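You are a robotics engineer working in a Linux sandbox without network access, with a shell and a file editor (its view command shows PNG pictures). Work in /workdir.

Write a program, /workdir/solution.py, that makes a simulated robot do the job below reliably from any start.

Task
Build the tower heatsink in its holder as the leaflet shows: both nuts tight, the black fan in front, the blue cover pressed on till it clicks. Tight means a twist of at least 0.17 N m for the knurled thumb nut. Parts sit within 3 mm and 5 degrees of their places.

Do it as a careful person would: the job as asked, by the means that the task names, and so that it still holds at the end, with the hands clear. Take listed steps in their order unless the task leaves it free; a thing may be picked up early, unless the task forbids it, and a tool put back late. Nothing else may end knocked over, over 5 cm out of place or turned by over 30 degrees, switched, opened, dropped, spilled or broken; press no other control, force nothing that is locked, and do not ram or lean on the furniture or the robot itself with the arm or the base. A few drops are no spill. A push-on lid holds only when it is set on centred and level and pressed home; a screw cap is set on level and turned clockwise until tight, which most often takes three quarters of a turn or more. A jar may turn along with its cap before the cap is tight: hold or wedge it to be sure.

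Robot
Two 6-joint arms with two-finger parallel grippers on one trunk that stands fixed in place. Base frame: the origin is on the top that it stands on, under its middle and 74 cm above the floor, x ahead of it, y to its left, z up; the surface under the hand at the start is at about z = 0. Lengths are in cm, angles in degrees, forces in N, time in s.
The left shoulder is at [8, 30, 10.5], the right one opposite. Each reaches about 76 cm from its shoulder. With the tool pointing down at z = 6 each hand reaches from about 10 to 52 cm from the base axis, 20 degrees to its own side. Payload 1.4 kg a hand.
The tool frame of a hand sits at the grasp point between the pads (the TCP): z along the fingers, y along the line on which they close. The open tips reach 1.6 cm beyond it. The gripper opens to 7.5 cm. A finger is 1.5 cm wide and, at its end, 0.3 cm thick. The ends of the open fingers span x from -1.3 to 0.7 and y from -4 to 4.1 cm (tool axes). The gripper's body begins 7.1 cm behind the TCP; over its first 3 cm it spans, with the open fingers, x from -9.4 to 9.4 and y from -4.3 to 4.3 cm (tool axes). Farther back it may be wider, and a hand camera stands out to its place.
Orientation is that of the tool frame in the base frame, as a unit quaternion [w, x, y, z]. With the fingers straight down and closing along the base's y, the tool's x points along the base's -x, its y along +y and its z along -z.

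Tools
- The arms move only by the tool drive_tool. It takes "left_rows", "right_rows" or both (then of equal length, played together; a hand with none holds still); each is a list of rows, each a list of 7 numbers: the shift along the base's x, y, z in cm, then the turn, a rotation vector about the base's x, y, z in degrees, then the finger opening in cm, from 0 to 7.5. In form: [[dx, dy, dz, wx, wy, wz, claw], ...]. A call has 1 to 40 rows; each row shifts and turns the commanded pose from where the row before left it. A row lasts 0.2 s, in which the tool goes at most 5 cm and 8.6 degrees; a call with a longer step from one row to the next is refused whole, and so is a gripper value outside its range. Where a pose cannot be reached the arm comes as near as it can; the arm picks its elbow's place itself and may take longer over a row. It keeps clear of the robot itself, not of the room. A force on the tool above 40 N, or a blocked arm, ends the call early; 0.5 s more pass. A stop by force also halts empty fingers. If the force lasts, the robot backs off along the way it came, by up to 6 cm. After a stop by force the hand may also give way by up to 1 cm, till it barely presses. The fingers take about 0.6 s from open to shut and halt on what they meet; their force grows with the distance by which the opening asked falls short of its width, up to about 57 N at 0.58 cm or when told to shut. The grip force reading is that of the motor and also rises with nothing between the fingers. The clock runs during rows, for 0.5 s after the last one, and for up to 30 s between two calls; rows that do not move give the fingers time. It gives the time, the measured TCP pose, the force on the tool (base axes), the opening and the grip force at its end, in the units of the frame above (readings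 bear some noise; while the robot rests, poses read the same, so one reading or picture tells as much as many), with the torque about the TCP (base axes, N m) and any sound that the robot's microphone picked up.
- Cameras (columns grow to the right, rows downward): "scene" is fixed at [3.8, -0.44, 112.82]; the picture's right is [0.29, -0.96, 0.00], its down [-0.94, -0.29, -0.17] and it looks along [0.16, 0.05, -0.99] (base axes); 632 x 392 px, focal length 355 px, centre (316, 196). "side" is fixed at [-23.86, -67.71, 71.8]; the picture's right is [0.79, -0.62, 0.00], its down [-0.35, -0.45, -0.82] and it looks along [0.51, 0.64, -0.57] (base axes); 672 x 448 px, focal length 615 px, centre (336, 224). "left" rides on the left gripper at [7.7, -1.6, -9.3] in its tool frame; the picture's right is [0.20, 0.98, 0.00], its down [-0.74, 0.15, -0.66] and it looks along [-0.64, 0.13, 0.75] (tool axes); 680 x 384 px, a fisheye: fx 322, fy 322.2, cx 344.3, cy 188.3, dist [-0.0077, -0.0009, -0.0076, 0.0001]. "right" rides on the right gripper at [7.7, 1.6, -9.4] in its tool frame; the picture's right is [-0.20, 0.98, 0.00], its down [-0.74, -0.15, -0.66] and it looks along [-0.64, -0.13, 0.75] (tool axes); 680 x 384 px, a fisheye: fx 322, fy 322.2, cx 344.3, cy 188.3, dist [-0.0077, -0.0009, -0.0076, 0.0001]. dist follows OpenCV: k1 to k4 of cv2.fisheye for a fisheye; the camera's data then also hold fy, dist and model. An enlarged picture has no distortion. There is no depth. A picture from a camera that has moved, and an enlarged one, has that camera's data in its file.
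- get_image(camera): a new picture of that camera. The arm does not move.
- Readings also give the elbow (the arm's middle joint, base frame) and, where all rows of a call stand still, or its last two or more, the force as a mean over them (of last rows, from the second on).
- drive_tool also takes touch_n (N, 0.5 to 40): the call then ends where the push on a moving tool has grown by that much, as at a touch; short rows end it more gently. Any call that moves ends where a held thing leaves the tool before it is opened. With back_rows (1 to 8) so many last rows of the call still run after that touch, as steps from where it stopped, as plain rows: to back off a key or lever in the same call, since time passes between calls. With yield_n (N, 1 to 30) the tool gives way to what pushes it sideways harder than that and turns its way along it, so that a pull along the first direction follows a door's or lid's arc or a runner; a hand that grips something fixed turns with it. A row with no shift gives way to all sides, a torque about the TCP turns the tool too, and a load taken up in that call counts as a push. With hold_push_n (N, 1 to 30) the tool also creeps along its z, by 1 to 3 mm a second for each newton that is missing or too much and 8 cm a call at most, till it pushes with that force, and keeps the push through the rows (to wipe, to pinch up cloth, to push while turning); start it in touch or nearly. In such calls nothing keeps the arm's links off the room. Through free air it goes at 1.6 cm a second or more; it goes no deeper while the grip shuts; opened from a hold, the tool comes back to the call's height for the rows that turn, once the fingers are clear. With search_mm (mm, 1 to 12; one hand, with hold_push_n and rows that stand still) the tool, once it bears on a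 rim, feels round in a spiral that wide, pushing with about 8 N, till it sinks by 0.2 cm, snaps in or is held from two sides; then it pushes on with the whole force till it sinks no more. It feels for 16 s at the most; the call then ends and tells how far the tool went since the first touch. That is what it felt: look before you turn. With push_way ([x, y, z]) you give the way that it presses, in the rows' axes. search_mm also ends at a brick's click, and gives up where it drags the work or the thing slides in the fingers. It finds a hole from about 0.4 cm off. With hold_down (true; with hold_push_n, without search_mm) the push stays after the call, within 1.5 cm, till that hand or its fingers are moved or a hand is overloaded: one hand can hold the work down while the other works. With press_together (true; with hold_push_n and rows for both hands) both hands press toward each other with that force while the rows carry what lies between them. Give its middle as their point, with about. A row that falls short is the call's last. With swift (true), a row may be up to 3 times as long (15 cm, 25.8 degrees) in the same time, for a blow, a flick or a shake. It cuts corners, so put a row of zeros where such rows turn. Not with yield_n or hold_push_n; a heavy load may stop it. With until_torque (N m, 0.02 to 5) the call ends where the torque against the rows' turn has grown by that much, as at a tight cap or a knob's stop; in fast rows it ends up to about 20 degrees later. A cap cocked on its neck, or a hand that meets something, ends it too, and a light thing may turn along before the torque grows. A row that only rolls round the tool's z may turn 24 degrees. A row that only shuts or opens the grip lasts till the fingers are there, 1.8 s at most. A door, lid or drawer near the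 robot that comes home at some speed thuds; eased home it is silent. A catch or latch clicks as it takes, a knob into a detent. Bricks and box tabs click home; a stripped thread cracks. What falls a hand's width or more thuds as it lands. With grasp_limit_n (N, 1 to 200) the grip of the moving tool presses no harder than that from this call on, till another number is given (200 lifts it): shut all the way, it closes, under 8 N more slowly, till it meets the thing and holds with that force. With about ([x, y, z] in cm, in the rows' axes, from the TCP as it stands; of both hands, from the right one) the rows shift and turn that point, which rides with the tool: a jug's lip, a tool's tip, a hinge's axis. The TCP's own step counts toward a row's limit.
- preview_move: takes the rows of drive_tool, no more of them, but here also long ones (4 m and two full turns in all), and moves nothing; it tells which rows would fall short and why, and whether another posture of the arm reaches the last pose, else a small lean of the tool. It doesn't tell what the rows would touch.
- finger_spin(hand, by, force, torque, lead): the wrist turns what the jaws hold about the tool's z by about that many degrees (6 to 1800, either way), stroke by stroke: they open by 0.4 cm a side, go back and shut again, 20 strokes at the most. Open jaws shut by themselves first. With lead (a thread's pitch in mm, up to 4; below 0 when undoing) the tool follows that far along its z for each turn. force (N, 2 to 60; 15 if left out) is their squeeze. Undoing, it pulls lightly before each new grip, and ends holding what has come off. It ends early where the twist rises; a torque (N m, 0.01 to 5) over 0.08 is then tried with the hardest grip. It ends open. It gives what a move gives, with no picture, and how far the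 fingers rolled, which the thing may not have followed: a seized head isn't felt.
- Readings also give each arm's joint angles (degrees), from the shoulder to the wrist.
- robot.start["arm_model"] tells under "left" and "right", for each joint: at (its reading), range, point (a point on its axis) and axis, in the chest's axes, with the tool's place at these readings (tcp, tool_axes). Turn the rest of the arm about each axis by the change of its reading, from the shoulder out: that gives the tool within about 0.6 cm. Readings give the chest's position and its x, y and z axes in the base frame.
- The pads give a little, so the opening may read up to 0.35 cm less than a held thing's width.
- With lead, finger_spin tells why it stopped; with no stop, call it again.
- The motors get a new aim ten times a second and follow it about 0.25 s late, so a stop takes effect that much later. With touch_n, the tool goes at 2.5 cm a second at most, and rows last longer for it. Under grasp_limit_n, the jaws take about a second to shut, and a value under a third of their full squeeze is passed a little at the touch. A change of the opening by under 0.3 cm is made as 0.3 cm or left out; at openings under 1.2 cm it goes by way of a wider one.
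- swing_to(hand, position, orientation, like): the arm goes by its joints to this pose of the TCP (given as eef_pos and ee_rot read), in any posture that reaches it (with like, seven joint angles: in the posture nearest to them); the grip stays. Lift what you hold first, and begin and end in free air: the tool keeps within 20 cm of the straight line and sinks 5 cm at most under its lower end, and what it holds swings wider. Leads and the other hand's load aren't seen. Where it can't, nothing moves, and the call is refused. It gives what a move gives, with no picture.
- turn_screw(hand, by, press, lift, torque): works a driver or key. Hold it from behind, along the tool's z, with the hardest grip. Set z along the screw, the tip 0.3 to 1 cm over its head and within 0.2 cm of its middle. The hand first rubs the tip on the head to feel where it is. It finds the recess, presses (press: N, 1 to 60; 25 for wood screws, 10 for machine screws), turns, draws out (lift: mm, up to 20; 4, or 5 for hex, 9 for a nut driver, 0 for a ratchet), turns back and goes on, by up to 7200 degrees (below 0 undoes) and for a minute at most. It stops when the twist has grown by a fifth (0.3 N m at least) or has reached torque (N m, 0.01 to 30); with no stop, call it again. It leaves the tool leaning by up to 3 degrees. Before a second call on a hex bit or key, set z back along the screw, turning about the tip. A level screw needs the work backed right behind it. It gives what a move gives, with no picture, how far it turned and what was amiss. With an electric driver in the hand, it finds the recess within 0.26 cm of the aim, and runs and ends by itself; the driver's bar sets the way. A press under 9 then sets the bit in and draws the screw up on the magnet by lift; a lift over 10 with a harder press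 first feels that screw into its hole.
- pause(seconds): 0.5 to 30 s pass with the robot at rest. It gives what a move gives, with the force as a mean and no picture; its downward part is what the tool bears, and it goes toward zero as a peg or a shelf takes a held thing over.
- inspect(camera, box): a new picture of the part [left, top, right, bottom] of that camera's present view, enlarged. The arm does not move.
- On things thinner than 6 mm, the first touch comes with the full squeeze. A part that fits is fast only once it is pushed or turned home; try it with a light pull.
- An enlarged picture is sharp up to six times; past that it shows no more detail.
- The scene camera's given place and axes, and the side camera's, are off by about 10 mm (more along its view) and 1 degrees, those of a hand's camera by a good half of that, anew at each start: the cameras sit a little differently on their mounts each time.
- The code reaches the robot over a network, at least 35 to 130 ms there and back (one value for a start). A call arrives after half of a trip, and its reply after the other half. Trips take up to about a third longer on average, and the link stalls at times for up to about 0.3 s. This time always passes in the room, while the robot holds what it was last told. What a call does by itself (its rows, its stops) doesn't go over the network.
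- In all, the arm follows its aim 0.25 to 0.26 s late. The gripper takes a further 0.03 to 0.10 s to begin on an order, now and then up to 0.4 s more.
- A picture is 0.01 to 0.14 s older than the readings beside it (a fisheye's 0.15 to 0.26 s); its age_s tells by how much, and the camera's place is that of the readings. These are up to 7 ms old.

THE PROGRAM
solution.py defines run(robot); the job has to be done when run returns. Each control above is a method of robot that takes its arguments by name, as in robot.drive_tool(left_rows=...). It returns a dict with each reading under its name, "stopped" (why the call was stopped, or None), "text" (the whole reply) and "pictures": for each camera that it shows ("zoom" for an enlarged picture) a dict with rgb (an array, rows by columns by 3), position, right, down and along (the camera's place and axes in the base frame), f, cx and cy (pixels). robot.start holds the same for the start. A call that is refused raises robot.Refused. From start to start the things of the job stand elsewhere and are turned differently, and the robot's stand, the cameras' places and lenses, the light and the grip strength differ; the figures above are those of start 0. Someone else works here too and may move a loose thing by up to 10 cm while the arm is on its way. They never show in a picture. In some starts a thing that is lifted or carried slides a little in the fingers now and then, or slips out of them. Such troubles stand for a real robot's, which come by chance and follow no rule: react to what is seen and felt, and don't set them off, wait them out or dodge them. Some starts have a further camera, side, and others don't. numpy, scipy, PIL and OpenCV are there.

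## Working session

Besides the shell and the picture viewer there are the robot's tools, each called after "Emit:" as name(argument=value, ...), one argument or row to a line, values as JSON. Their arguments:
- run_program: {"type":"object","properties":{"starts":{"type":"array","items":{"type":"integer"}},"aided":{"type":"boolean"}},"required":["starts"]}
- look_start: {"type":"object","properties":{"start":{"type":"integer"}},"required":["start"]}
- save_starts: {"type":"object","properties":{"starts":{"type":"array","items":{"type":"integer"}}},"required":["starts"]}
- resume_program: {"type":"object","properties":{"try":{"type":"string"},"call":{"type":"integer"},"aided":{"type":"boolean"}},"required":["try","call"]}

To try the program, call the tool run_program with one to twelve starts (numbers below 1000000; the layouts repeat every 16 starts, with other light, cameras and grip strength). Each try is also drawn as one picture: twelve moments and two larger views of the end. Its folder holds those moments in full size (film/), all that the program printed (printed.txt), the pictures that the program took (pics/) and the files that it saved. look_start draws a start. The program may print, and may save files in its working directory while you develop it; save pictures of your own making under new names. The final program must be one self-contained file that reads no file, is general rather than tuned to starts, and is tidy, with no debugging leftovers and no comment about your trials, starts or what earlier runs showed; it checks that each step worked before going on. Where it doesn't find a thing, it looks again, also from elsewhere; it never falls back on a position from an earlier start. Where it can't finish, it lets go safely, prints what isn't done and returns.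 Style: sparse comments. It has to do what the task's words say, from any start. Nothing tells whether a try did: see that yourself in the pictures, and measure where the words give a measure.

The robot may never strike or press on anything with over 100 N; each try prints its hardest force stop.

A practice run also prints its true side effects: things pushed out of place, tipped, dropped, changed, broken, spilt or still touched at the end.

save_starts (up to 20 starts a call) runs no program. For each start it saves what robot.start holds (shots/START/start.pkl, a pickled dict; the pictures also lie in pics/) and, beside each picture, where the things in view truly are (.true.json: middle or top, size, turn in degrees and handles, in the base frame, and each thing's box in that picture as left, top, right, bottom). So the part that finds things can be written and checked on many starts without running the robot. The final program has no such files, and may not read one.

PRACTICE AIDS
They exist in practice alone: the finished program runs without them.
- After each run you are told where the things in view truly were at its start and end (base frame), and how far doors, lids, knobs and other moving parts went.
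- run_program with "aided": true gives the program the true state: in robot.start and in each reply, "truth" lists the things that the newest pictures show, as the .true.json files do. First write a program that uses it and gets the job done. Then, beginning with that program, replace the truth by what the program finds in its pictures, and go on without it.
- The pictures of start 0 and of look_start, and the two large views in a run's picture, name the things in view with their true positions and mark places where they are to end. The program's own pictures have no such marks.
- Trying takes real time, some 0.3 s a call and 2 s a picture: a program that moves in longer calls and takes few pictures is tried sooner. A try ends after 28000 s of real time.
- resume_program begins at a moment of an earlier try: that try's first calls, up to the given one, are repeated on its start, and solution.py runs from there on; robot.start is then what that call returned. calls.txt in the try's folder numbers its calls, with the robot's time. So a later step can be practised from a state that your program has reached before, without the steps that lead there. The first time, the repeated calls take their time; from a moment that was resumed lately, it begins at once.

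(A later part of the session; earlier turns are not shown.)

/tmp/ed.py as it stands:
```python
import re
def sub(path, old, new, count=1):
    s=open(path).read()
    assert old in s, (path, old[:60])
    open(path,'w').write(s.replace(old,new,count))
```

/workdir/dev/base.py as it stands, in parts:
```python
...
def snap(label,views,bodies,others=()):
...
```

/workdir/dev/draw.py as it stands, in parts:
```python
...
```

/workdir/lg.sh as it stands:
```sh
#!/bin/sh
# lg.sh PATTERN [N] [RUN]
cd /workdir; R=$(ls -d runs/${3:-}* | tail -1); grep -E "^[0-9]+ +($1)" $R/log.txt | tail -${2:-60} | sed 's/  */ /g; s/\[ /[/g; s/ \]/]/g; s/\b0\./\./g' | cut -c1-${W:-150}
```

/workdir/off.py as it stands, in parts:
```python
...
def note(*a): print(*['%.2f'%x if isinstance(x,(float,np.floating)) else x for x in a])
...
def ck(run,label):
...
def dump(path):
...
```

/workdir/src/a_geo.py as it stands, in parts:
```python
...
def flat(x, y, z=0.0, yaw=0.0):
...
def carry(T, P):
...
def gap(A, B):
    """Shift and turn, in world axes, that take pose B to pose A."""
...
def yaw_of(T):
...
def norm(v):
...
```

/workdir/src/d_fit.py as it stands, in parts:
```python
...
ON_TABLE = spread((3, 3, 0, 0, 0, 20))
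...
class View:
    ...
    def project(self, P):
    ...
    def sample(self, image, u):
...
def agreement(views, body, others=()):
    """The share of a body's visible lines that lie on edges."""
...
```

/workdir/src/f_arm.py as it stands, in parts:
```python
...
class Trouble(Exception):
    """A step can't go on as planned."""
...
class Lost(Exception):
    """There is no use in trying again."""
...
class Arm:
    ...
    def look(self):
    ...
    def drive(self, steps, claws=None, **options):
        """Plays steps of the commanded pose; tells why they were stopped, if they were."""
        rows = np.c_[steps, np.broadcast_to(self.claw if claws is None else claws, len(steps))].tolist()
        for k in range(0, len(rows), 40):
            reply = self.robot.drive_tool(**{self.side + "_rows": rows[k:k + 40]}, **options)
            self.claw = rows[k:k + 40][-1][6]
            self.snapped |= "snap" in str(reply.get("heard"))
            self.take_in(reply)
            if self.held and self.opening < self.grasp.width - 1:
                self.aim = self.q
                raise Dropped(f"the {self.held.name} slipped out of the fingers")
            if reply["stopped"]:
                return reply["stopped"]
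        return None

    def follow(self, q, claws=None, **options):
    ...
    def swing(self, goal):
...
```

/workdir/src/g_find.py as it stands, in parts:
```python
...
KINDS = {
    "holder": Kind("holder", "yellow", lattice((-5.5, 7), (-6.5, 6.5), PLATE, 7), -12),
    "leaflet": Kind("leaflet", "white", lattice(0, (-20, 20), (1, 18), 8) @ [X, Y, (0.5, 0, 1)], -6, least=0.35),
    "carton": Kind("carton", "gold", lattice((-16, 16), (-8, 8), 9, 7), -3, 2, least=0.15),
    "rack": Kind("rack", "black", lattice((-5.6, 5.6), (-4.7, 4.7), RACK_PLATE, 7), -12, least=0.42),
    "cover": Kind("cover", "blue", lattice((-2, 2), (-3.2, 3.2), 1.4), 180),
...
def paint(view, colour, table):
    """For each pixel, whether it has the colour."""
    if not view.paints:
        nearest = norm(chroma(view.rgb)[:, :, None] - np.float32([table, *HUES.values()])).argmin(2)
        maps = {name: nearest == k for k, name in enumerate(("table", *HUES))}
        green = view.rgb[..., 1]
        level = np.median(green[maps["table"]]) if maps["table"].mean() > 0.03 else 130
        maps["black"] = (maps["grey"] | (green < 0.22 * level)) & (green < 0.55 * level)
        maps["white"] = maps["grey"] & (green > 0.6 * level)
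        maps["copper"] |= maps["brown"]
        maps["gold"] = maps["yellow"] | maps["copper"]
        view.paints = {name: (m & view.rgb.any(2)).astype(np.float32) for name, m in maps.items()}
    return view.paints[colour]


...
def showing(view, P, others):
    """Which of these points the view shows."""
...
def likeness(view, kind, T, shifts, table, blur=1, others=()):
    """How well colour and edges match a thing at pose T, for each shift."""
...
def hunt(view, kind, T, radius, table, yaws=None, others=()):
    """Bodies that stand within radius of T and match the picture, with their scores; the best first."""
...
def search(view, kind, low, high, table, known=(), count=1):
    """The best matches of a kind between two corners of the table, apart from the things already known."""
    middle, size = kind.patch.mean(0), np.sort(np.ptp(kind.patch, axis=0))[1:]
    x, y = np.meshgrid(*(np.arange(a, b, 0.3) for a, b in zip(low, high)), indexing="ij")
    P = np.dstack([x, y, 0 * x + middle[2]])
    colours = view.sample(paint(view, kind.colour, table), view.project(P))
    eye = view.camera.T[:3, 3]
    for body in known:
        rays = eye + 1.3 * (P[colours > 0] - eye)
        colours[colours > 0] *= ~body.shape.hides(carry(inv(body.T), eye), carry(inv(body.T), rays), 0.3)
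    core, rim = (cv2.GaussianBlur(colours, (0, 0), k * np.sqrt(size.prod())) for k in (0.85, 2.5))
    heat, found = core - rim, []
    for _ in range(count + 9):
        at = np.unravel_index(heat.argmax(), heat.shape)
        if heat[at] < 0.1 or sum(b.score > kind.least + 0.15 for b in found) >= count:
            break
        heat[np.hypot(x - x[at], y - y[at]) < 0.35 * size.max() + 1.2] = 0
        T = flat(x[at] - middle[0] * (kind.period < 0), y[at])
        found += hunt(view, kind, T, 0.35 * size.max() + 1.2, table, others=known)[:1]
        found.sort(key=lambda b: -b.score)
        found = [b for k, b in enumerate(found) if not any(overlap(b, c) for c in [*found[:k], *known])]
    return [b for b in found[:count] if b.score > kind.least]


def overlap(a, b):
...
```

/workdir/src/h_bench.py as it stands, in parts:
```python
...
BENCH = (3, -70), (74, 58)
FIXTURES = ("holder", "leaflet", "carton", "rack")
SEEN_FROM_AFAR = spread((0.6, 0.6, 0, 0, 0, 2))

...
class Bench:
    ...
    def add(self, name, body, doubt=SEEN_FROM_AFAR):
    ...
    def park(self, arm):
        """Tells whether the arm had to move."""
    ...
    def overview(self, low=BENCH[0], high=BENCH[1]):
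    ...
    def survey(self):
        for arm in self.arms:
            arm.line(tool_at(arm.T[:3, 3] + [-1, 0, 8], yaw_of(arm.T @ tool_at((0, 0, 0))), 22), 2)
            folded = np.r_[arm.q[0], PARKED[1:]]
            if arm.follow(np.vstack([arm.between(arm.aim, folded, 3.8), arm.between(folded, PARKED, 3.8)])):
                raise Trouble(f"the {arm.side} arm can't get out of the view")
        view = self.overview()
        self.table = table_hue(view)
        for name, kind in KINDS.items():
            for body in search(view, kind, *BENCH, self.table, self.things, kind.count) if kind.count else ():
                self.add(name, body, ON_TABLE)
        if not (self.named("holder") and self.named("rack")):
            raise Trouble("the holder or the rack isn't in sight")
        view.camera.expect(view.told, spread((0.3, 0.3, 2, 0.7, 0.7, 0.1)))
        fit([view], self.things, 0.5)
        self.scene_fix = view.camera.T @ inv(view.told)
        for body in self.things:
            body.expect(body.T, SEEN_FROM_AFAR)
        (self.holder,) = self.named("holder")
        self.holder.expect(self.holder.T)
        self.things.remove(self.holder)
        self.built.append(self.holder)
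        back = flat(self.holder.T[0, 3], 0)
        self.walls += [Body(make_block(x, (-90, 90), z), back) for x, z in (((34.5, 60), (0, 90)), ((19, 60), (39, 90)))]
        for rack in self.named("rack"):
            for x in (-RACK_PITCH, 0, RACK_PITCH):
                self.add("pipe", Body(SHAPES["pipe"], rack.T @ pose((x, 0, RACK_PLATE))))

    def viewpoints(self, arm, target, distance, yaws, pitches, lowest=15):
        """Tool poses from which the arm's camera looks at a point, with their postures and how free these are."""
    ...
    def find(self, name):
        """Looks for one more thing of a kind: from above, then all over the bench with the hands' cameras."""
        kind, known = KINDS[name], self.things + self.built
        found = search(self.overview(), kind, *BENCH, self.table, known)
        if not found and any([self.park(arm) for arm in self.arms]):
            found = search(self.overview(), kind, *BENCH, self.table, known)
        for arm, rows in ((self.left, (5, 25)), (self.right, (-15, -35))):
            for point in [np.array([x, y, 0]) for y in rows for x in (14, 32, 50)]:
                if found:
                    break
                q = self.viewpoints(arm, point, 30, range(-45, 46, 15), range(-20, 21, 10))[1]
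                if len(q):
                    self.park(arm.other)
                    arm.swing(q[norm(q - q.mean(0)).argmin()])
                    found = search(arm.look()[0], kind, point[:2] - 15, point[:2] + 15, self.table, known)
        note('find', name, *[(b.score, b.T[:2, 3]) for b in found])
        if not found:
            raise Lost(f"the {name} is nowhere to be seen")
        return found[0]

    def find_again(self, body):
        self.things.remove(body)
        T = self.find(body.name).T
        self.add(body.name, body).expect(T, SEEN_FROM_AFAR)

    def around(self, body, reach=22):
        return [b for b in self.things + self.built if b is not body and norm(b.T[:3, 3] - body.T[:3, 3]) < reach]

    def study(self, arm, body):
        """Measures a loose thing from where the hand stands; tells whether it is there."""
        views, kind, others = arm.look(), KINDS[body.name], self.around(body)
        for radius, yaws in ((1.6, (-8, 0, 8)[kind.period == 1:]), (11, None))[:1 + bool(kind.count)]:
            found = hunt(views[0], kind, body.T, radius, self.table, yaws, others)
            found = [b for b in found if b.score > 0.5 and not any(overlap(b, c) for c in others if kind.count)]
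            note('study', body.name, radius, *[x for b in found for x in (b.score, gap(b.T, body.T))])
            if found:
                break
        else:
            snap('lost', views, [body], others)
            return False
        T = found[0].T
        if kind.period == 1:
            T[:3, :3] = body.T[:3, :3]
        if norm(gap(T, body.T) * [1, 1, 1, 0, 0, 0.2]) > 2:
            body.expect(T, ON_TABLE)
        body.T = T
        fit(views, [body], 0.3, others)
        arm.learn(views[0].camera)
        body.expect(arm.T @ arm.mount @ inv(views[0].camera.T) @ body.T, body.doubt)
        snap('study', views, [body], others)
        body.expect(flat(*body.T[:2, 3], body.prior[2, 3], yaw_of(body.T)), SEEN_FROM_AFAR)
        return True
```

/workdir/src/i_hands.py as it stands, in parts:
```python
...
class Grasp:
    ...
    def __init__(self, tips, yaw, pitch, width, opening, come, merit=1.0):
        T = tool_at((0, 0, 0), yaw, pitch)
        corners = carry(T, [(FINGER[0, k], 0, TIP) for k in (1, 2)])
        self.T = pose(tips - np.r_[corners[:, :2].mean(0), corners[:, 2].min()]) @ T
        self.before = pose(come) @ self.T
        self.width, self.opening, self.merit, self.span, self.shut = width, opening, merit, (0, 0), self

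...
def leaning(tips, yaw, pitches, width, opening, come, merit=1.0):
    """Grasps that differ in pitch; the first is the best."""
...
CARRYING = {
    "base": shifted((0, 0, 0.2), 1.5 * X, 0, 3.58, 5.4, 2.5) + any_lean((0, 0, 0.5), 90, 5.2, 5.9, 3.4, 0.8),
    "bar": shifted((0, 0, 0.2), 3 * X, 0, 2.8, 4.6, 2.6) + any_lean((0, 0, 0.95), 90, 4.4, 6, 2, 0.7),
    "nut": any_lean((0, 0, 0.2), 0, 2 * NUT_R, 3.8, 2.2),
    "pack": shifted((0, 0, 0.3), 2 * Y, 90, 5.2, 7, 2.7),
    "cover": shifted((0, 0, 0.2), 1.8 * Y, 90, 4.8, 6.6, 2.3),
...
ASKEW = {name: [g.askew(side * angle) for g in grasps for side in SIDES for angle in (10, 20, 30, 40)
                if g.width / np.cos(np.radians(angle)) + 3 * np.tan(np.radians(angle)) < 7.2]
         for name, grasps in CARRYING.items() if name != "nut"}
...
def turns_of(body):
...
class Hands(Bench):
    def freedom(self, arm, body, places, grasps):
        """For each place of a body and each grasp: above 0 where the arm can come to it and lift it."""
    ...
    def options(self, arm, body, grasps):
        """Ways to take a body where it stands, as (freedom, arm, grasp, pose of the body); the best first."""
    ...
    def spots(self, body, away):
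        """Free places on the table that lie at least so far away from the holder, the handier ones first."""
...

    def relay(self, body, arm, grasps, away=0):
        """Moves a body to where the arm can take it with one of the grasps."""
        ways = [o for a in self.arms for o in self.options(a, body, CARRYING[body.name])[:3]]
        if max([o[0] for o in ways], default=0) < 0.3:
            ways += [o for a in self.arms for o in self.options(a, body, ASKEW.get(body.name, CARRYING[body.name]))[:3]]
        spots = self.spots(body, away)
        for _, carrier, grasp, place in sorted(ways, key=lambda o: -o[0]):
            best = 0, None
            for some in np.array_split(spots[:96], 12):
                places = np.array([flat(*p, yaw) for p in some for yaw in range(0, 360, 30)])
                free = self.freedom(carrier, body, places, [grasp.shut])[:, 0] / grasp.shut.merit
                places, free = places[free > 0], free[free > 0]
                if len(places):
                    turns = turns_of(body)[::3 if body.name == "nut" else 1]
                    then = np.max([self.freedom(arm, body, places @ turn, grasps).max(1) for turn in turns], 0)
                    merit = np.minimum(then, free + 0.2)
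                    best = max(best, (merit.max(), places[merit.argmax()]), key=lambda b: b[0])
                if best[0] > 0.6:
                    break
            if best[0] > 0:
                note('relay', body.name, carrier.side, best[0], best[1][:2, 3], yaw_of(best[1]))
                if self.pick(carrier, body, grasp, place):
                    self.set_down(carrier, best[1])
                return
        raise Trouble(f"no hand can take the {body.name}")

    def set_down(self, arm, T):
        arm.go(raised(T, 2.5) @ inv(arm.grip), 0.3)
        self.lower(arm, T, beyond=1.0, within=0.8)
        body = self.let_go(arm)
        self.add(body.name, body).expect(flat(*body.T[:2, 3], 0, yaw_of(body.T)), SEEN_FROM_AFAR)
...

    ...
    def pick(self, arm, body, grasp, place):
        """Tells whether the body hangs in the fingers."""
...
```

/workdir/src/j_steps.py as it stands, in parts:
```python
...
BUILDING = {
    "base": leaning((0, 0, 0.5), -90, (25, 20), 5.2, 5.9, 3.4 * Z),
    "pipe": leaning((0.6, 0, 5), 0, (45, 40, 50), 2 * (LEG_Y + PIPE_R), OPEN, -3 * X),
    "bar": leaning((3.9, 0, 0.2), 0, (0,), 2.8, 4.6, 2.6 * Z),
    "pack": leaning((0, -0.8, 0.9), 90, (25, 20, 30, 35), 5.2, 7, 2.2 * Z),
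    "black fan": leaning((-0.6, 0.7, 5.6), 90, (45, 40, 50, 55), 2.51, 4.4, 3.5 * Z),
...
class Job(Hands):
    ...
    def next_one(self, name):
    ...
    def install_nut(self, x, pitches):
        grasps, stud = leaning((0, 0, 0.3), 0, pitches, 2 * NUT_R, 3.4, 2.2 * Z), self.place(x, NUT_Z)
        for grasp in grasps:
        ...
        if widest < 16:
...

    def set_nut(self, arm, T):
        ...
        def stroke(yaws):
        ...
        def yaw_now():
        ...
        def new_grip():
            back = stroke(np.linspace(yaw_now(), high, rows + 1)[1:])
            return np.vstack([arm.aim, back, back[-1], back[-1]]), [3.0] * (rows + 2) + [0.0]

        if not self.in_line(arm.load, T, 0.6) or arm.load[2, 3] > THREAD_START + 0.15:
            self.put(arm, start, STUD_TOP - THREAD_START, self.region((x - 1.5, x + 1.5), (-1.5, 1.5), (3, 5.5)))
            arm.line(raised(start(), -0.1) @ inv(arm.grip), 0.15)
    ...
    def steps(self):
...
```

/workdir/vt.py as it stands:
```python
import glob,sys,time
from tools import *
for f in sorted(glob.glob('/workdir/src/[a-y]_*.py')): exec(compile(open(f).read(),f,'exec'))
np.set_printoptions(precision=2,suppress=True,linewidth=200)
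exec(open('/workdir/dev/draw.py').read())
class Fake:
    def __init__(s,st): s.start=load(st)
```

View /workdir/v/a.png

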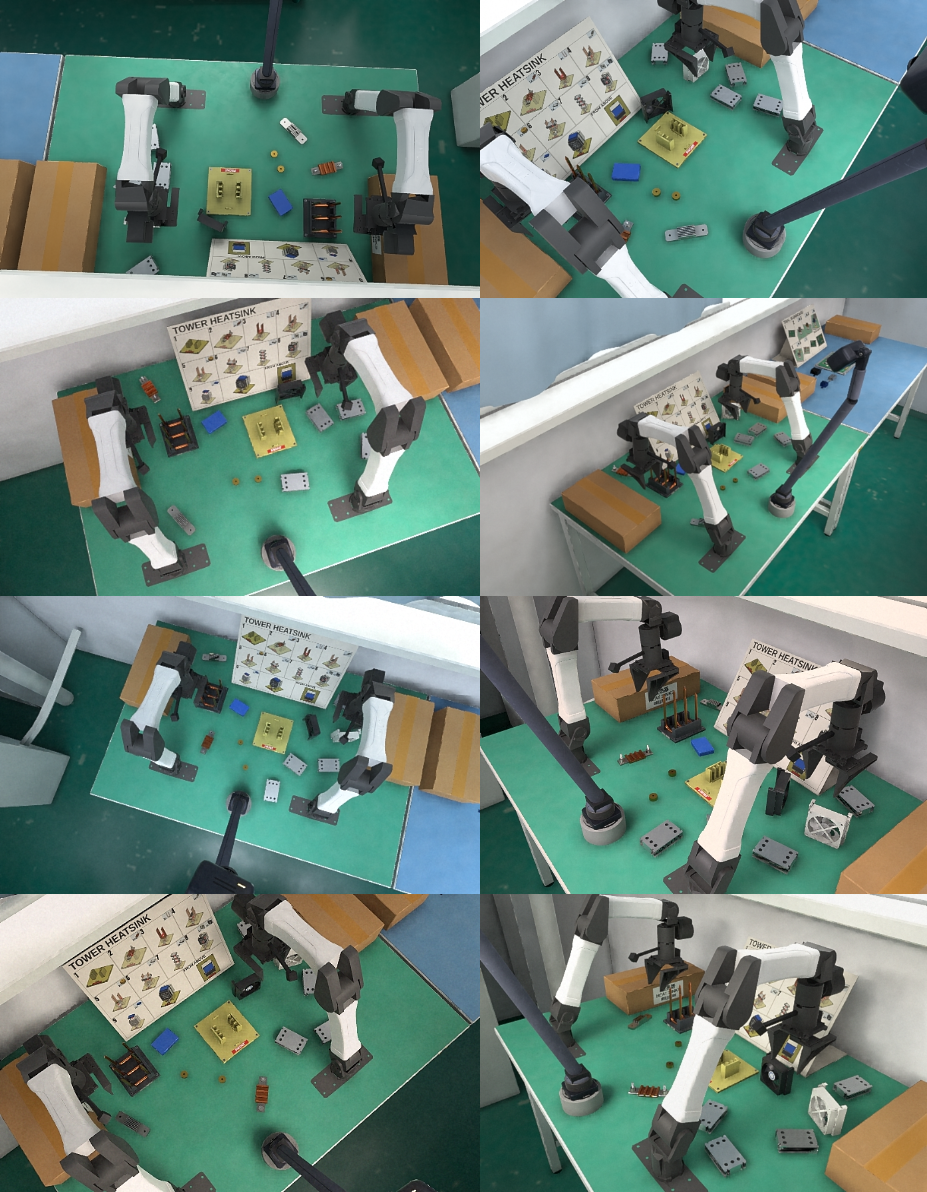

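```bash
cd /workdir; cat > d9.py <<'E'
exec(open('/workdir/off.py').read())
j=ck('039_start4','step00')
d=dump('/workdir/runs/039_start4/dbg/0436_lost.pkl'); v=d['views'][0]; b=d['bodies'][0]; k=KINDS['base']
for r,y in ((1.6,(-8,0,8)),(11,None)):
  for f in hunt(v,k,b.T,r,j.table,y,d['others']): print(r,f.score,gap(f.T,b.T),likeness(v,k,f.T,np.zeros((1,3)),j.table,1,d['others']),agreement([v],f,d['others']))
u=v.project(carry(b.T,k.patch)); print(v.sample(v.rgb,u)[::2])
E
python3 d9.py; cat runs/039_*/log.txt | grep -E "^[0-9]+ study" | awk '{print $3, ($4=="fan")?$6:$5}' | sort | awk '$2!=""{n[$1]++; if(!($1 in m)) m[$1]=$2; M[$1]=$2} END{for(k in n) print k,n[k],m[k],M[k]}'
```

```text
1.6 0.43837895184004444 [-0.15 -0.18  0.   -0.    0.    0.09] (array([0.36], dtype=float32), array([0.66])) 0.5338224938332888
1.6 0.3024311900717707 [ 0.52  0.87  0.    0.    0.   -0.57] (array([0.47], dtype=float32), array([0.3])) 0.19568132099715774
11 0.43957978006058995 [  -0.15   -0.18    0.      0.     -0.   -179.93] (array([0.36], dtype=float32), array([0.53])) 0.5367510426661982
11 0.4379943668558232 [-0.15 -0.18  0.   -0.    0.    0.1 ] (array([0.36], dtype=float32), array([0.65])) 0.5328862715956505
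11 0.2419395772837631 [ 0.04 -1.97  0.   -0.   -0.    0.46] (array([0.22], dtype=float32), array([0.35])) 0.26185986340377054
11 0.14904945688936205 [  0.65  -1.44  -0.    -0.    -0.   124.82] (array([0.24], dtype=float32), array([0.08])) 0.09124397695771069
[[253 251 242]
 [253 250 250]
 [249 235 221]
 [251 254 254]
 [254 255 254]
 [220 238 212]
 [254 255 234]
 [254 254 237]
 [245 206 161]
 [241 199 155]
 [253 205 157]
 [254 201 155]
 [225 173 126]]
pipe 32 0.53 0.91
nut 16 0.77 0.91
base 13 0.64 0.71
white 7 0.72 0.79
pack 27 0.69 0.92
cover 7 0.59 0.86
black 13 0.55 0.79
bar 22 0.53 0.85
```

```bash
cd /workdir; python3 - <<'E'
exec(open('/workdir/ed.py').read())
B='src/h_bench.py'; H='src/i_hands.py'; J='src/j_steps.py'; F='src/g_find.py'; A='src/f_arm.py'
s=open(B).read()
a=s.index('        for radius, yaws in ((1.6'); b=s.index('        if kind.period == 1:')
s=s[:a]+'''        found = hunt(views[0], kind, body.T, 1.6, self.table, (-8, 0, 8)[kind.period == 1:], others)[:1]
        score = found[0].score if found else 0
        if kind.count and score < 0.7:
            found = [b for b in hunt(views[0], kind, body.T, 11, self.table, None, others)
                     if b.score > max(score + 0.05, 0.5) and not any(overlap(b, c) for c in others)] or found
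        note('study', body.name, score, *[x for b in found for x in (b.score, gap(b.T, body.T))])
        if not found or found[0].score < 0.42:
            snap('lost', views, [body], others)
            return False
        T = found[0].T
'''+s[b:]
a=s.index('        kind, known = KINDS[name], self.things'); b=s.index('    def find_again')
s=s[:a]+'''        kind, known = KINDS[name], self.things + self.built

        def views():
            yield self.overview(), *BENCH
            if any([self.park(arm) for arm in self.arms]):
                yield self.overview(), *BENCH
            for arm, rows in ((self.right, (-35, -15)), (self.left, (25, 5))):
                for point in [np.array([x, y, 0]) for y in rows for x in (52, 33, 14)]:
                    q = self.viewpoints(arm, point, 30, range(-45, 46, 15), range(-20, 41, 10))[1]
                    if len(q):
                        self.park(arm.other)
                        arm.swing(q[norm(q - q.mean(0)).argmin()])
                        yield arm.look()[0], point[:2] - 16, point[:2] + 16

        found = []
        for view, low, high in views():
            found += search(view, kind, low, high, self.table, known)
            note('find', name, *[(b.score, b.T[:2, 3]) for b in found])
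            if found and found[-1].score > kind.least + SURE:
                break
        if not found:
            raise Lost(f"the {name} is nowhere to be seen")
        return max(found, key=lambda b: b.score)

'''+s[b:]
open(B,'w').write(s)
sub(B,'''                self.add(name, body, ON_TABLE)
''','''                note('survey', name, body.score)
                if name in FIXTURES or body.score > kind.least + SURE:
                    self.add(name, body, ON_TABLE)
''')
sub(B,'SEEN_FROM_AFAR = ','SURE = 0.1\nSEEN_FROM_AFAR = ')
sub(F,'''        maps["copper"] |= maps["brown"]''','''        maps["copper"] |= maps["brown"] | (view.rgb.min(2) > 215) & (green > 245)''')
sub(F,'''    return [b for b in found[:count] if b.score > kind.least]''','''    return [b for b in found[:count] if b.score > kind.least]''')
sub(F,'''        found += hunt(view, kind, T, 0.35 * size.max() + 1.2, table, others=known)[:1]
''','''        found += [b for b in hunt(view, kind, T, 0.35 * size.max() + 1.2, table, others=known)[:1]
                  if not known or showing(view, carry(b.T, kind.patch), known).mean() > 0.45]
''')
sub(A,'''        rows = np.c_[steps, np.broadcast_to(self.claw if claws is None else claws, len(steps))].tolist()
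''','''        parts = np.maximum(norm(steps[:, :3]) / 4.9, norm(steps[:, 3:]) / 8.5).astype(int) + 1
        rows = np.c_[steps / parts[:, None], np.broadcast_to(self.claw if claws is None else claws, len(steps))]
        rows = np.repeat(rows, parts, 0).tolist()
''')
s=open(H).read()
a=s.index('    def relay(self'); b=s.index('    def set_down')
s=s[:a]+'''    def best_spot(self, body, carrier, grasp, arm, grasps, away):
        """Where a carrier can best leave a body for the arm to take it, with the merit of that place."""
        best, turns = (0, None), turns_of(body)[::3 if body.name == "nut" else 1]
        for k, some in enumerate(np.array_split(self.spots(body, away)[:96], 12)):
            places = np.reshape([flat(*p, yaw) for p in some for yaw in range(0, 360, 30)], (-1, 4, 4))
            free = self.freedom(carrier, body, places, [grasp])[:, 0] / grasp.merit
            places, free = places[free > 0], free[free > 0]
            if len(places):
                then = np.max([self.freedom(arm, body, places @ turn, grasps).max(1) for turn in turns], 0)
                merit = np.minimum(then, free + 0.2) + free / (20 + k)
                best = max(best, (merit.max(), places[merit.argmax()]), key=lambda b: b[0])
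            if best[0] > 0.6:
                break
        return best

    def relay(self, body, arm, grasps, away=0):
        """Moves a body to where the arm can take it with one of the grasps, or at least to a handier place."""
        ways = [o for a in self.arms for o in self.options(a, body, CARRYING[body.name])]
        if max([o[0] for o in ways], default=0) < 0.3:
            ways += [o for a in self.arms for o in self.options(a, body, ASKEW.get(body.name, CARRYING[body.name]))]
        kinds, plans = {}, []
        for way in sorted(ways, key=lambda o: -o[0]):
            kinds.setdefault((way[1], way[2].yaw, way[2].pitch // 20), way)
        for free, carrier, grasp, place in list(kinds.values())[:5]:
            merit, spot = self.best_spot(body, carrier, grasp.shut, arm, grasps, away)
            plans += [(merit * free, carrier, grasp, place, spot)] * int(merit > 0)
            if merit > 0.4:
                break
        if not plans:
            raise Trouble(f"no hand can take the {body.name}")
        merit, carrier, grasp, place, spot = max(plans, key=lambda p: p[0])
        note('relay', body.name, carrier.side, merit, spot[:2, 3], yaw_of(spot), grasp is grasp.shut, grasp.yaw, grasp.pitch)
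        if self.pick(carrier, body, grasp, place):
            self.set_down(carrier, spot)

'''+s[b:]
open(H,'w').write(s)
sub(H,'''        self.width, self.opening, self.merit, self.span, self.shut = width, opening, merit, (0, 0), self''','''        self.yaw, self.pitch, self.width, self.opening, self.merit = yaw, pitch, width, opening, merit
        self.span, self.shut = (0, 0), self''')
sub(J,'leaning((0, 0, 0.3), 0, pitches','leaning((0, 0, 0.38), 0, pitches')
sub(J,'''            back = stroke(np.linspace(yaw_now(), high, rows + 1)[1:])
            return np.vstack([arm.aim, back, back[-1], back[-1]]), [3.0] * (rows + 2) + [0.0]
''','''            back = stroke(np.linspace(yaw_now(), high, rows + 1)[1:])
            arm.follow(np.vstack([arm.aim, back]), [3.0] * (rows + 1))
            arm.aim = arm.aim + 0.25 * (arm.q - arm.aim)
            return back[[-1, -1]], [3.0, 0.0]
''')
E
./build.sh dev/t.py; cat > d9.py <<'E'
exec(open('/workdir/off.py').read())
j=ck('039_start4','step00')
d=dump('/workdir/runs/039_start4/dbg/0436_lost.pkl'); v=d['views'][0]; b=d['bodies'][0]; k=KINDS['base']
for r,y in ((1.6,(-8,0,8)),):
  for f in hunt(v,k,b.T,r,j.table,y,d['others']): print(r,f.score)
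j=ck('039_start1','step06'); b=j.next_one('black fan'); j.pick=lambda *a:False
t=time.time(); j.relay(b,j.right,BUILDING[b.name],22); print(time.time()-t)
E
python3 d9.py
```

```text
1.6 0.6393898176108502
relay black fan right 0.52 [16.73  0.55] 60.00 True 90 -20
5.416835784912109
```

```bash
cd /workdir; for s in 2 6; do W=170 ./lg.sh "TROUBLE|STOP|HEARD|seated|unseated|relay|SLID|slipped|find|GAVE|fan in" 80 039_start$s | cut -d'|' -f1; done
```

```text
72 find pack (np.float64(.8166593519743395), array([17.63, -40.56]))
107 seated base .61 [-.01 -. . -.58 .08 .1] TRUE [. . 2.4] yaw -90.0 tilt 0 
135 seated pipe .70 [-.01 .02 .03 .03 .6 -.06] TRUE [1.6 . 7.6] yaw -90.0 tilt 1 
170 seated pipe .58 [-.11 -.02 -.17 -.11 1.23 -2.] TRUE [. . 7.6] yaw -90.0 tilt 1 
203 seated pipe .57 [-.04 -.03 -.21 .08 .8 -.96] TRUE [-1.5 . 7.6] yaw -90.0 tilt 0 
203 relay bar left .88 [24.91 13.64] 180.00
254 seated bar .48 [.01 .06 -.05 -.68 -.13 .38] TRUE [. .1 3.1] yaw 90.0 tilt 0 
335 seated nut .44 [.02 .12 -.09 .13 -.88 .] TRUE [-4.2 .1 3.7] yaw -57.0 tilt 0 
345 SLID
413 seated nut .50 [-.01 -.09 .05 -.52 .44 .] TRUE [4.2 -.1 3.7] yaw -142.0 tilt 0 
439 seated pack .64 [.04 .02 -.01 -.02 -.02 .04] TRUE [. . 5.8] yaw 90.0 tilt 0 
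439 relay pack left 1.00 [15.36 -2.73] 120.00
482 seated pack .66 [.04 -.04 -.02 .01 -.07 .38] TRUE [.1 . 7.8] yaw 90.0 tilt 0 
482 relay pack left 1.00 [15.36 -2.73] 120.00
493 SLID
531 seated pack .69 [-.01 -.05 -.03 .11 -.07 -.06] TRUE [. . 9.8] yaw 90.0 tilt 0 
554 seated pack .74 [.04 -.03 -.06 .07 -.08 .02] TRUE [. . 11.8] yaw -90.0 tilt 0 
554 relay black fan right .56 [44. -25.64] .00
599 fan in .57 [.07 -.06 2.51 -.53 -.08 .06] TRUE [3.4 . 11.5] yaw 90.0 tilt 0 
603 seated white fan .60 [.01 -.09 -.15 -.28 .88 -.01] TRUE [3.4 . 8.9] yaw 90.0 tilt 1 
682 fan in .48 [.05 -.12 2.64 -.27 -.69 -.49] TRUE [-3.3 -.1 11.7] yaw -90.0 tilt 0 
686 seated black fan .53 [.08 -.14 -.14 -.4 -.93 -.23] TRUE [-3.3 -.1 8.9] yaw -90.0 tilt 1 
686 relay cover left 1.00 [16.73 -2.73] 120.00
716 SLID
731 seated cover .64 [-.04 .09 -.03 .42 -.31 -.66] TRUE [. . 13.7] yaw -90.0 tilt 0 
739 HEARD snap
70 find pack (np.float64(.55922353232557), array([21.3 , -33.75]))
110 seated base .60 [-.02 -.01 .02 -.56 .07 -.08] TRUE [. . 2.4] yaw 90.0 tilt 0 
166 TROUBLE the pipe sticks on its way down
192 seated pipe .74 [.01 -.02 .04 -.01 .72 -.06] TRUE [1.6 . 7.6] yaw -90.0 tilt 1 
228 seated pipe .64 [.08 .03 .11 .06 -.9 .59] TRUE [-.1 . 7.6] yaw -90.0 tilt 1 
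261 seated pipe .61 [.11 .01 .13 .06 -.6 .49] TRUE [-1.5 . 7.6] yaw -90.0 tilt 0 
274 SLID
299 seated bar .57 [.07 -.07 -.01 -.1 .08 .13] TRUE [.1 -.1 3.1] yaw 90.0 tilt 0 
379 seated nut .51 [.03 .07 .08 -.07 -.76 .] TRUE [-4.2 .1 3.7] yaw -97.0 tilt 0 
470 seated nut .50 [-.03 -.05 .07 .84 .5 -.] TRUE [4.2 -.1 3.7] yaw -71.0 tilt 0 
470 relay pack left 1.00 [23.55 .55] 120.00
518 seated pack .68 [-.01 -.07 -.02 .11 -.07 -.08] TRUE [. -.1 5.8] yaw -90.0 tilt 0 
547 seated pack .66 [.02 -.05 -.03 .08 -.13 -.02] TRUE [. -.1 7.8] yaw 90.0 tilt 0 
572 seated pack .70 [.03 .03 -.04 .02 -.17 .23] TRUE [.1 . 9.8] yaw -90.0 tilt 0 
605 seated pack .76 [.06 -.01 -.06 .04 -.27 -.04] TRUE [.1 -.1 11.8] yaw 90.0 tilt 0 
605 relay white fan right .31 [19.45 -6.] -120.00
653 fan in .51 [.1 -.12 2.63 -.88 -.43 -.17] TRUE [3.4 . 11.6] yaw 90.0 tilt 0 
657 seated white fan .59 [.03 -.03 -.14 -.14 .7 .61] TRUE [3.3 . 8.9] yaw 90.0 tilt 1 
708 fan in .50 [.03 -.17 2.73 -.2 .18 .09] TRUE [-3.3 -.1 11.7] yaw -90.0 tilt 0 
712 seated black fan .54 [.09 -.12 -.14 .22 -1.24 -.18] TRUE [-3.4 -.1 8.9] yaw -90.0 tilt 1 
744 seated cover .60 [. .01 -. .38 -.51 -.55] TRUE [. . 13.7] yaw -90.0 tilt 0 
754 HEARD snap
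```

View /workdir/runs/039_start6/film.png

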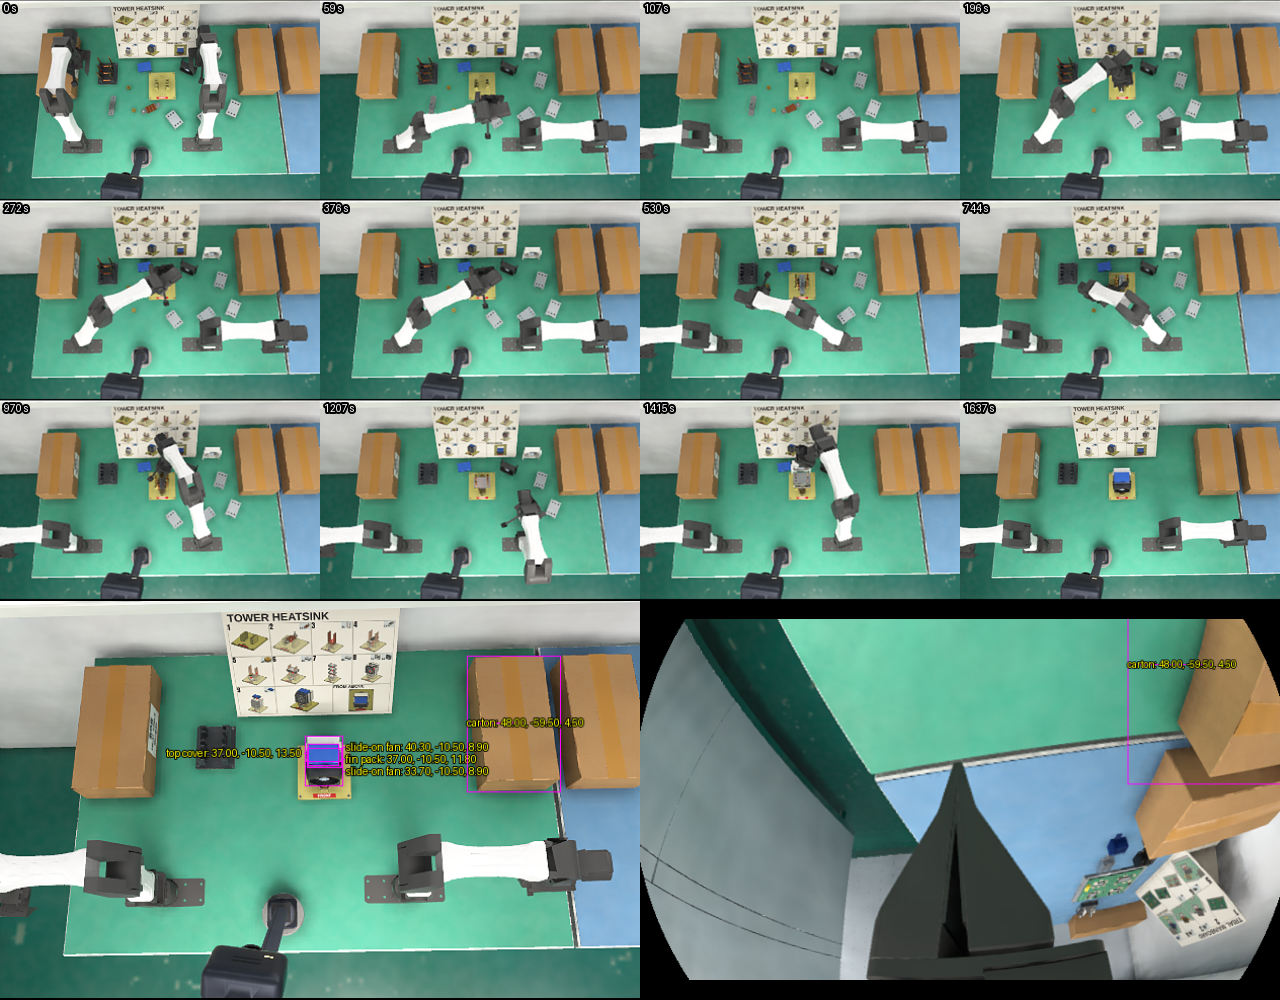

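```bash
cd /workdir; awk '$1>=112 && $1<=192' runs/039_start6/log.txt | grep -vE "fix " | sed 's/  */ /g; s/\[ /[/g; s/ \]/]/g; s/\b0\./\./g' | cut -c1-170
```

```text
113 study pipe 1.60 .67 [.1 -.08 . -. . 18.15] .66 [.31 -.04 . -. . 14.66]
116 study pipe 1.60
118 study pipe 1.60 .53 [.92 .54 . . . -13.66]
121 study pipe 1.60 .72 [-.62 -.28 . . . -1.58] .61 [.22 -.23 . . -. -4.65]
123 study pipe 1.60 .83 [.02 . . . . -1.5]
125 grasp miss [.01 .12 .19 -.15 -.2 -.65]
126 width 6.49 6.59
128 grip pipe .58 [-.15 .03 .08 -.05 -. .56] .58 [-.16 .04 .11 -.02 -.28 .67]
128 CHECKPOINT held2 t=251 real=369 cpu=88 rss=313
135 grip pipe .68 [-.11 .02 -.05 .57 .36 1.] .69 [-.11 .02 -.08 1.01 .39 1.43]
135 align .61 [.21 -.07 .09 -.02 -.31 .89] TRUE [1.3 .1 11.1] yaw -93.0 tilt 1 | mine [1.33 .07 11.17] 89.1 .3
138 feed [. . 2.7] [.07 -.1 -.3 -.06 -.02 -.06] [.18 -.16 -.14]
139 lower True [.28 -.04 2.84 -.12 -.68 .42] [-1.9 4.2 -1.8]
141 grip pipe .71 [-.12 -. -.01 .04 .05 .43] .72 [-.11 . -.02 .23 .06 .62]
145 lower True [.31 .04 2.79 -.16 -1.45 .71] [-1.8 1.2 -.1]
147 grip pipe .63 [.01 . .09 .04 .23 .46] .69 [-.11 . -.02 .21 .07 .61]
151 lower True [.23 .04 2.7 -.03 -.54 .36] [.3 -1.3 1.2]
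153 grip pipe .67 [-.09 -. -.01 .09 .15 .46] .70 [-.13 . -.02 .09 .05 .47]
157 lower True [.31 .22 2.09 -1.46 -1.42 2.71] [-.4 1.7 -.3]
159 grip pipe .68 [-.12 . . -.03 -.13 .42] .68 [-.12 . . .12 -.21 .58]
162 lower True [.39 .21 2.04 -1.39 -2.16 2.84] [-1. 1.7 .4]
164 grip pipe .68 [-.08 .01 -.04 -.09 .35 .54] .69 [-.07 .01 -.06 .09 .49 .69]
166 TROUBLE the pipe sticks on its way down
173 grip pipe .67 [-.08 .03 -.09 .57 .6 1.07] .69 [-.07 .03 -.13 1.08 .83 1.55]
173 align .61 [.22 .02 .13 -.05 -.68 1.5] TRUE [1.4 . 11.1] yaw -93.0 tilt 1 | mine [1.35 -.02 11.14] 88.5 .7
182 feed [. . 2.7] [.08 -.05 -.42 -.14 -.44 .54] [1.68 -2.81 .45]
183 lower False [.31 .05 .3 -.8 -.82 1.5] [-1.64 -.15 3.97]
185 grip pipe .64 [-.03 . . -.15 .31 .33] .68 [.12 .02 .11 .04 .38 .75]
188 lower False [.18 -.13 .2 -1.43 -.75 1.94] [-1.65 -2.15 6.78]
192 seated pipe .74 [.01 -.02 .04 -.01 .72 -.06] TRUE [1.6 . 7.6] yaw -90.0 tilt 1 | mine [1.59 -.02 7.61] 89.9 .7
192 CHECKPOINT step02 t=335 real=490 cpu=95 rss=313
```

```bash
cd /workdir; for s in 0 1 2 5 6; do echo == $s; grep -E "^[0-9]+ (lower|seated|relay)" runs/039_start$s/log.txt | sed 's/\[ */[/g; s/ *\]/]/g; s/  */ /g; s/\b0\./\./g' | awk '$2=="lower"{s=s " " substr($3,1,1) $4 "," $5 "," $6 "," $9} $2=="seated"{print $3 s; s=""} $2=="relay"{s=s " relay"}' | cut -c1-200; done; grep -h "study pipe" runs/039*/log.txt | sed 's/\[ */[/g; s/ *\]/]/g; s/  */ /g; s/\b0\./\./g' | awk '{printf "%s/%s ",$5,$11}'
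```

```text
== 0
base T[-.09,.08,-.02,.01]
pipe T[.04,.08,2.57,.25] F[.05,.09,.02,.67]
pipe T[.12,.15,.04,.01]
pipe T[.09,.15,.,.08]
bar relay T[.1,.07,-.03,.03] T[-.04,-.03,-.02,.13]
== 1
base relay T[.02,.11,.11,.69] F[-.07,-.08,-.08,.07]
pipe F[.08,-.03,.05,.1]
pipe F[.21,.04,.02,.01]
pipe T[.16,-.05,.11,.72]
bar relay T[.03,.12,-.,-.13] F[.01,-.02,-.15,.37]
nut
== 2
base T[-.19,.13,-.02,-.17]
pipe T[-.02,.07,-.04,-.07]
pipe T[.07,.08,-.01,-.08]
pipe T[.03,-.02,-.02,.31]
bar relay T[-.12,.19,.02,.4] T[-.03,.06,-.02,.14]
nut
nut
pack T[-.06,-.,-.03,.07]
pack relay T[.16,.14,.03,-.33] T[.05,-.11,-.02,.21]
pack relay T[-.06,-.07,-.01,-.45] T[-.,-.03,-.04,-.09]
pack T[-.02,-.03,-.09,.1]
white relay T[-.11,-.05,-.03,.17] F[.03,-.05,-.12,.05]
black F[.16,-.15,-.07,-.5]
cover relay T[.04,.02,-.09,.14]
== 5
base F[.05,.05,-.04,-.05]
pipe T[.12,.11,.02,.34]
pipe F[.12,.1,-.03,.5]
pipe T[.1,.08,.04,.36]
bar relay T[.15,-.18,.21,-.12] relay T[.01,.1,.01,.15] T[.03,-.01,-.08,-.02]
nut relay T[-.04,.26,.04,.03]
nut
pack T[.,-.15,.08,.12]
== 6
base T[.05,-.12,-.02,-.1]
pipe T[.28,-.04,2.84,.42] T[.31,.04,2.79,.71] T[.23,.04,2.7,.36] T[.31,.22,2.09,2.71] T[.39,.21,2.04,2.84] F[.31,.05,.3,1.5] F[.18,-.13,.2,1.94]
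pipe T[.23,.07,.09,.04]
pipe T[.16,.01,.05,.36]
bar T[-.05,-.,.,-.13]
nut
nut
pack relay T[-.06,.07,.04,.12] T[-.04,-.09,-.05,-.17]
pack T[-.04,-.07,-.04,.05]
pack T[.05,-.07,-.07,.1]
pack F[-.06,.,-.09,.13]
white relay T[.07,-.02,.03,-.08] F[.09,-.17,-.03,-.29]
black F[.09,-.11,.12,-.13]
cover
.66/11.43] .62/-11.17] .73/3.26] .76/3.34] .85/5.14] .86/2.02] .73/3.11] .78/.44] .77/2.79] .80/1.68] .90/4.3] .91/1.58] .72/.36] .76/.15] .70/1.35] .79/2.24] .88/5.36] .84/.77] .75/13.38] .62/-14.36] .82/3.67] .81/1.59] .87/2.44] .87/1.75] .67/18.15] / .53/-13.66] .72/-1.58] .83/-1.5] .78/.54] .74/9.85] .84/7.18] .87/1.89] 
```

```bash
cd /workdir; ls; wc -l src/*; cat build.sh; cat final.py; ls runs | tail -20
```

```text
__pycache__
build.sh
d1.py
d2.py
d3.py
d4.py
d5.py
d6.py
d7.py
d8.py
d9.py
dd.sh
dev
dry.py
ed.py
final.py
last.sh
layouts.pkl
lg.sh
off.py
old
pics
runs
shots
solution.py
src
start0
tools.py
v
vt.py
vw.py
  105 src/a_geo.py
  142 src/b_shape.py
  191 src/c_parts.py
  191 src/d_fit.py
   62 src/e_chain.py
  314 src/f_arm.py
  161 src/g_find.py
  201 src/h_bench.py
  324 src/i_hands.py
  330 src/j_steps.py
 2021 total
#!/bin/sh
cd /workdir; cat src/[a-y]_*.py dev/draw.py dev/base.py "$@" > solution.py; python3 -m py_compile solution.py
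import re,glob,py_compile
out=[]
for f in sorted(glob.glob('/workdir/src/[a-y]_*.py')):
    for l in open(f).read().splitlines():
        if re.match(r'\s*(note|snap|keep)\(',l) or l.endswith('# dev'): continue
        out.append(l)
s='\n'.join(out)+'\n'
s=re.sub(r'\n+(# -{20,})',r'\n\n\n\1',s)
open('/workdir/solution.py','w').write(s); py_compile.compile('/workdir/solution.py',doraise=True)
print(len(out),'lines; longest',max(map(len,out)))
for i,l in enumerate(s.splitlines()):
    if len(l)>120: print(i+1,len(l))
033_start3
034_start3
035_start3
036_start10
036_start14
036_start8
036_start9
037_start0
037_start1
037_start2
037_start4
037_start5
037_start6
038_start1
039_start0
039_start1
039_start2
039_start4
039_start5
039_start6
```

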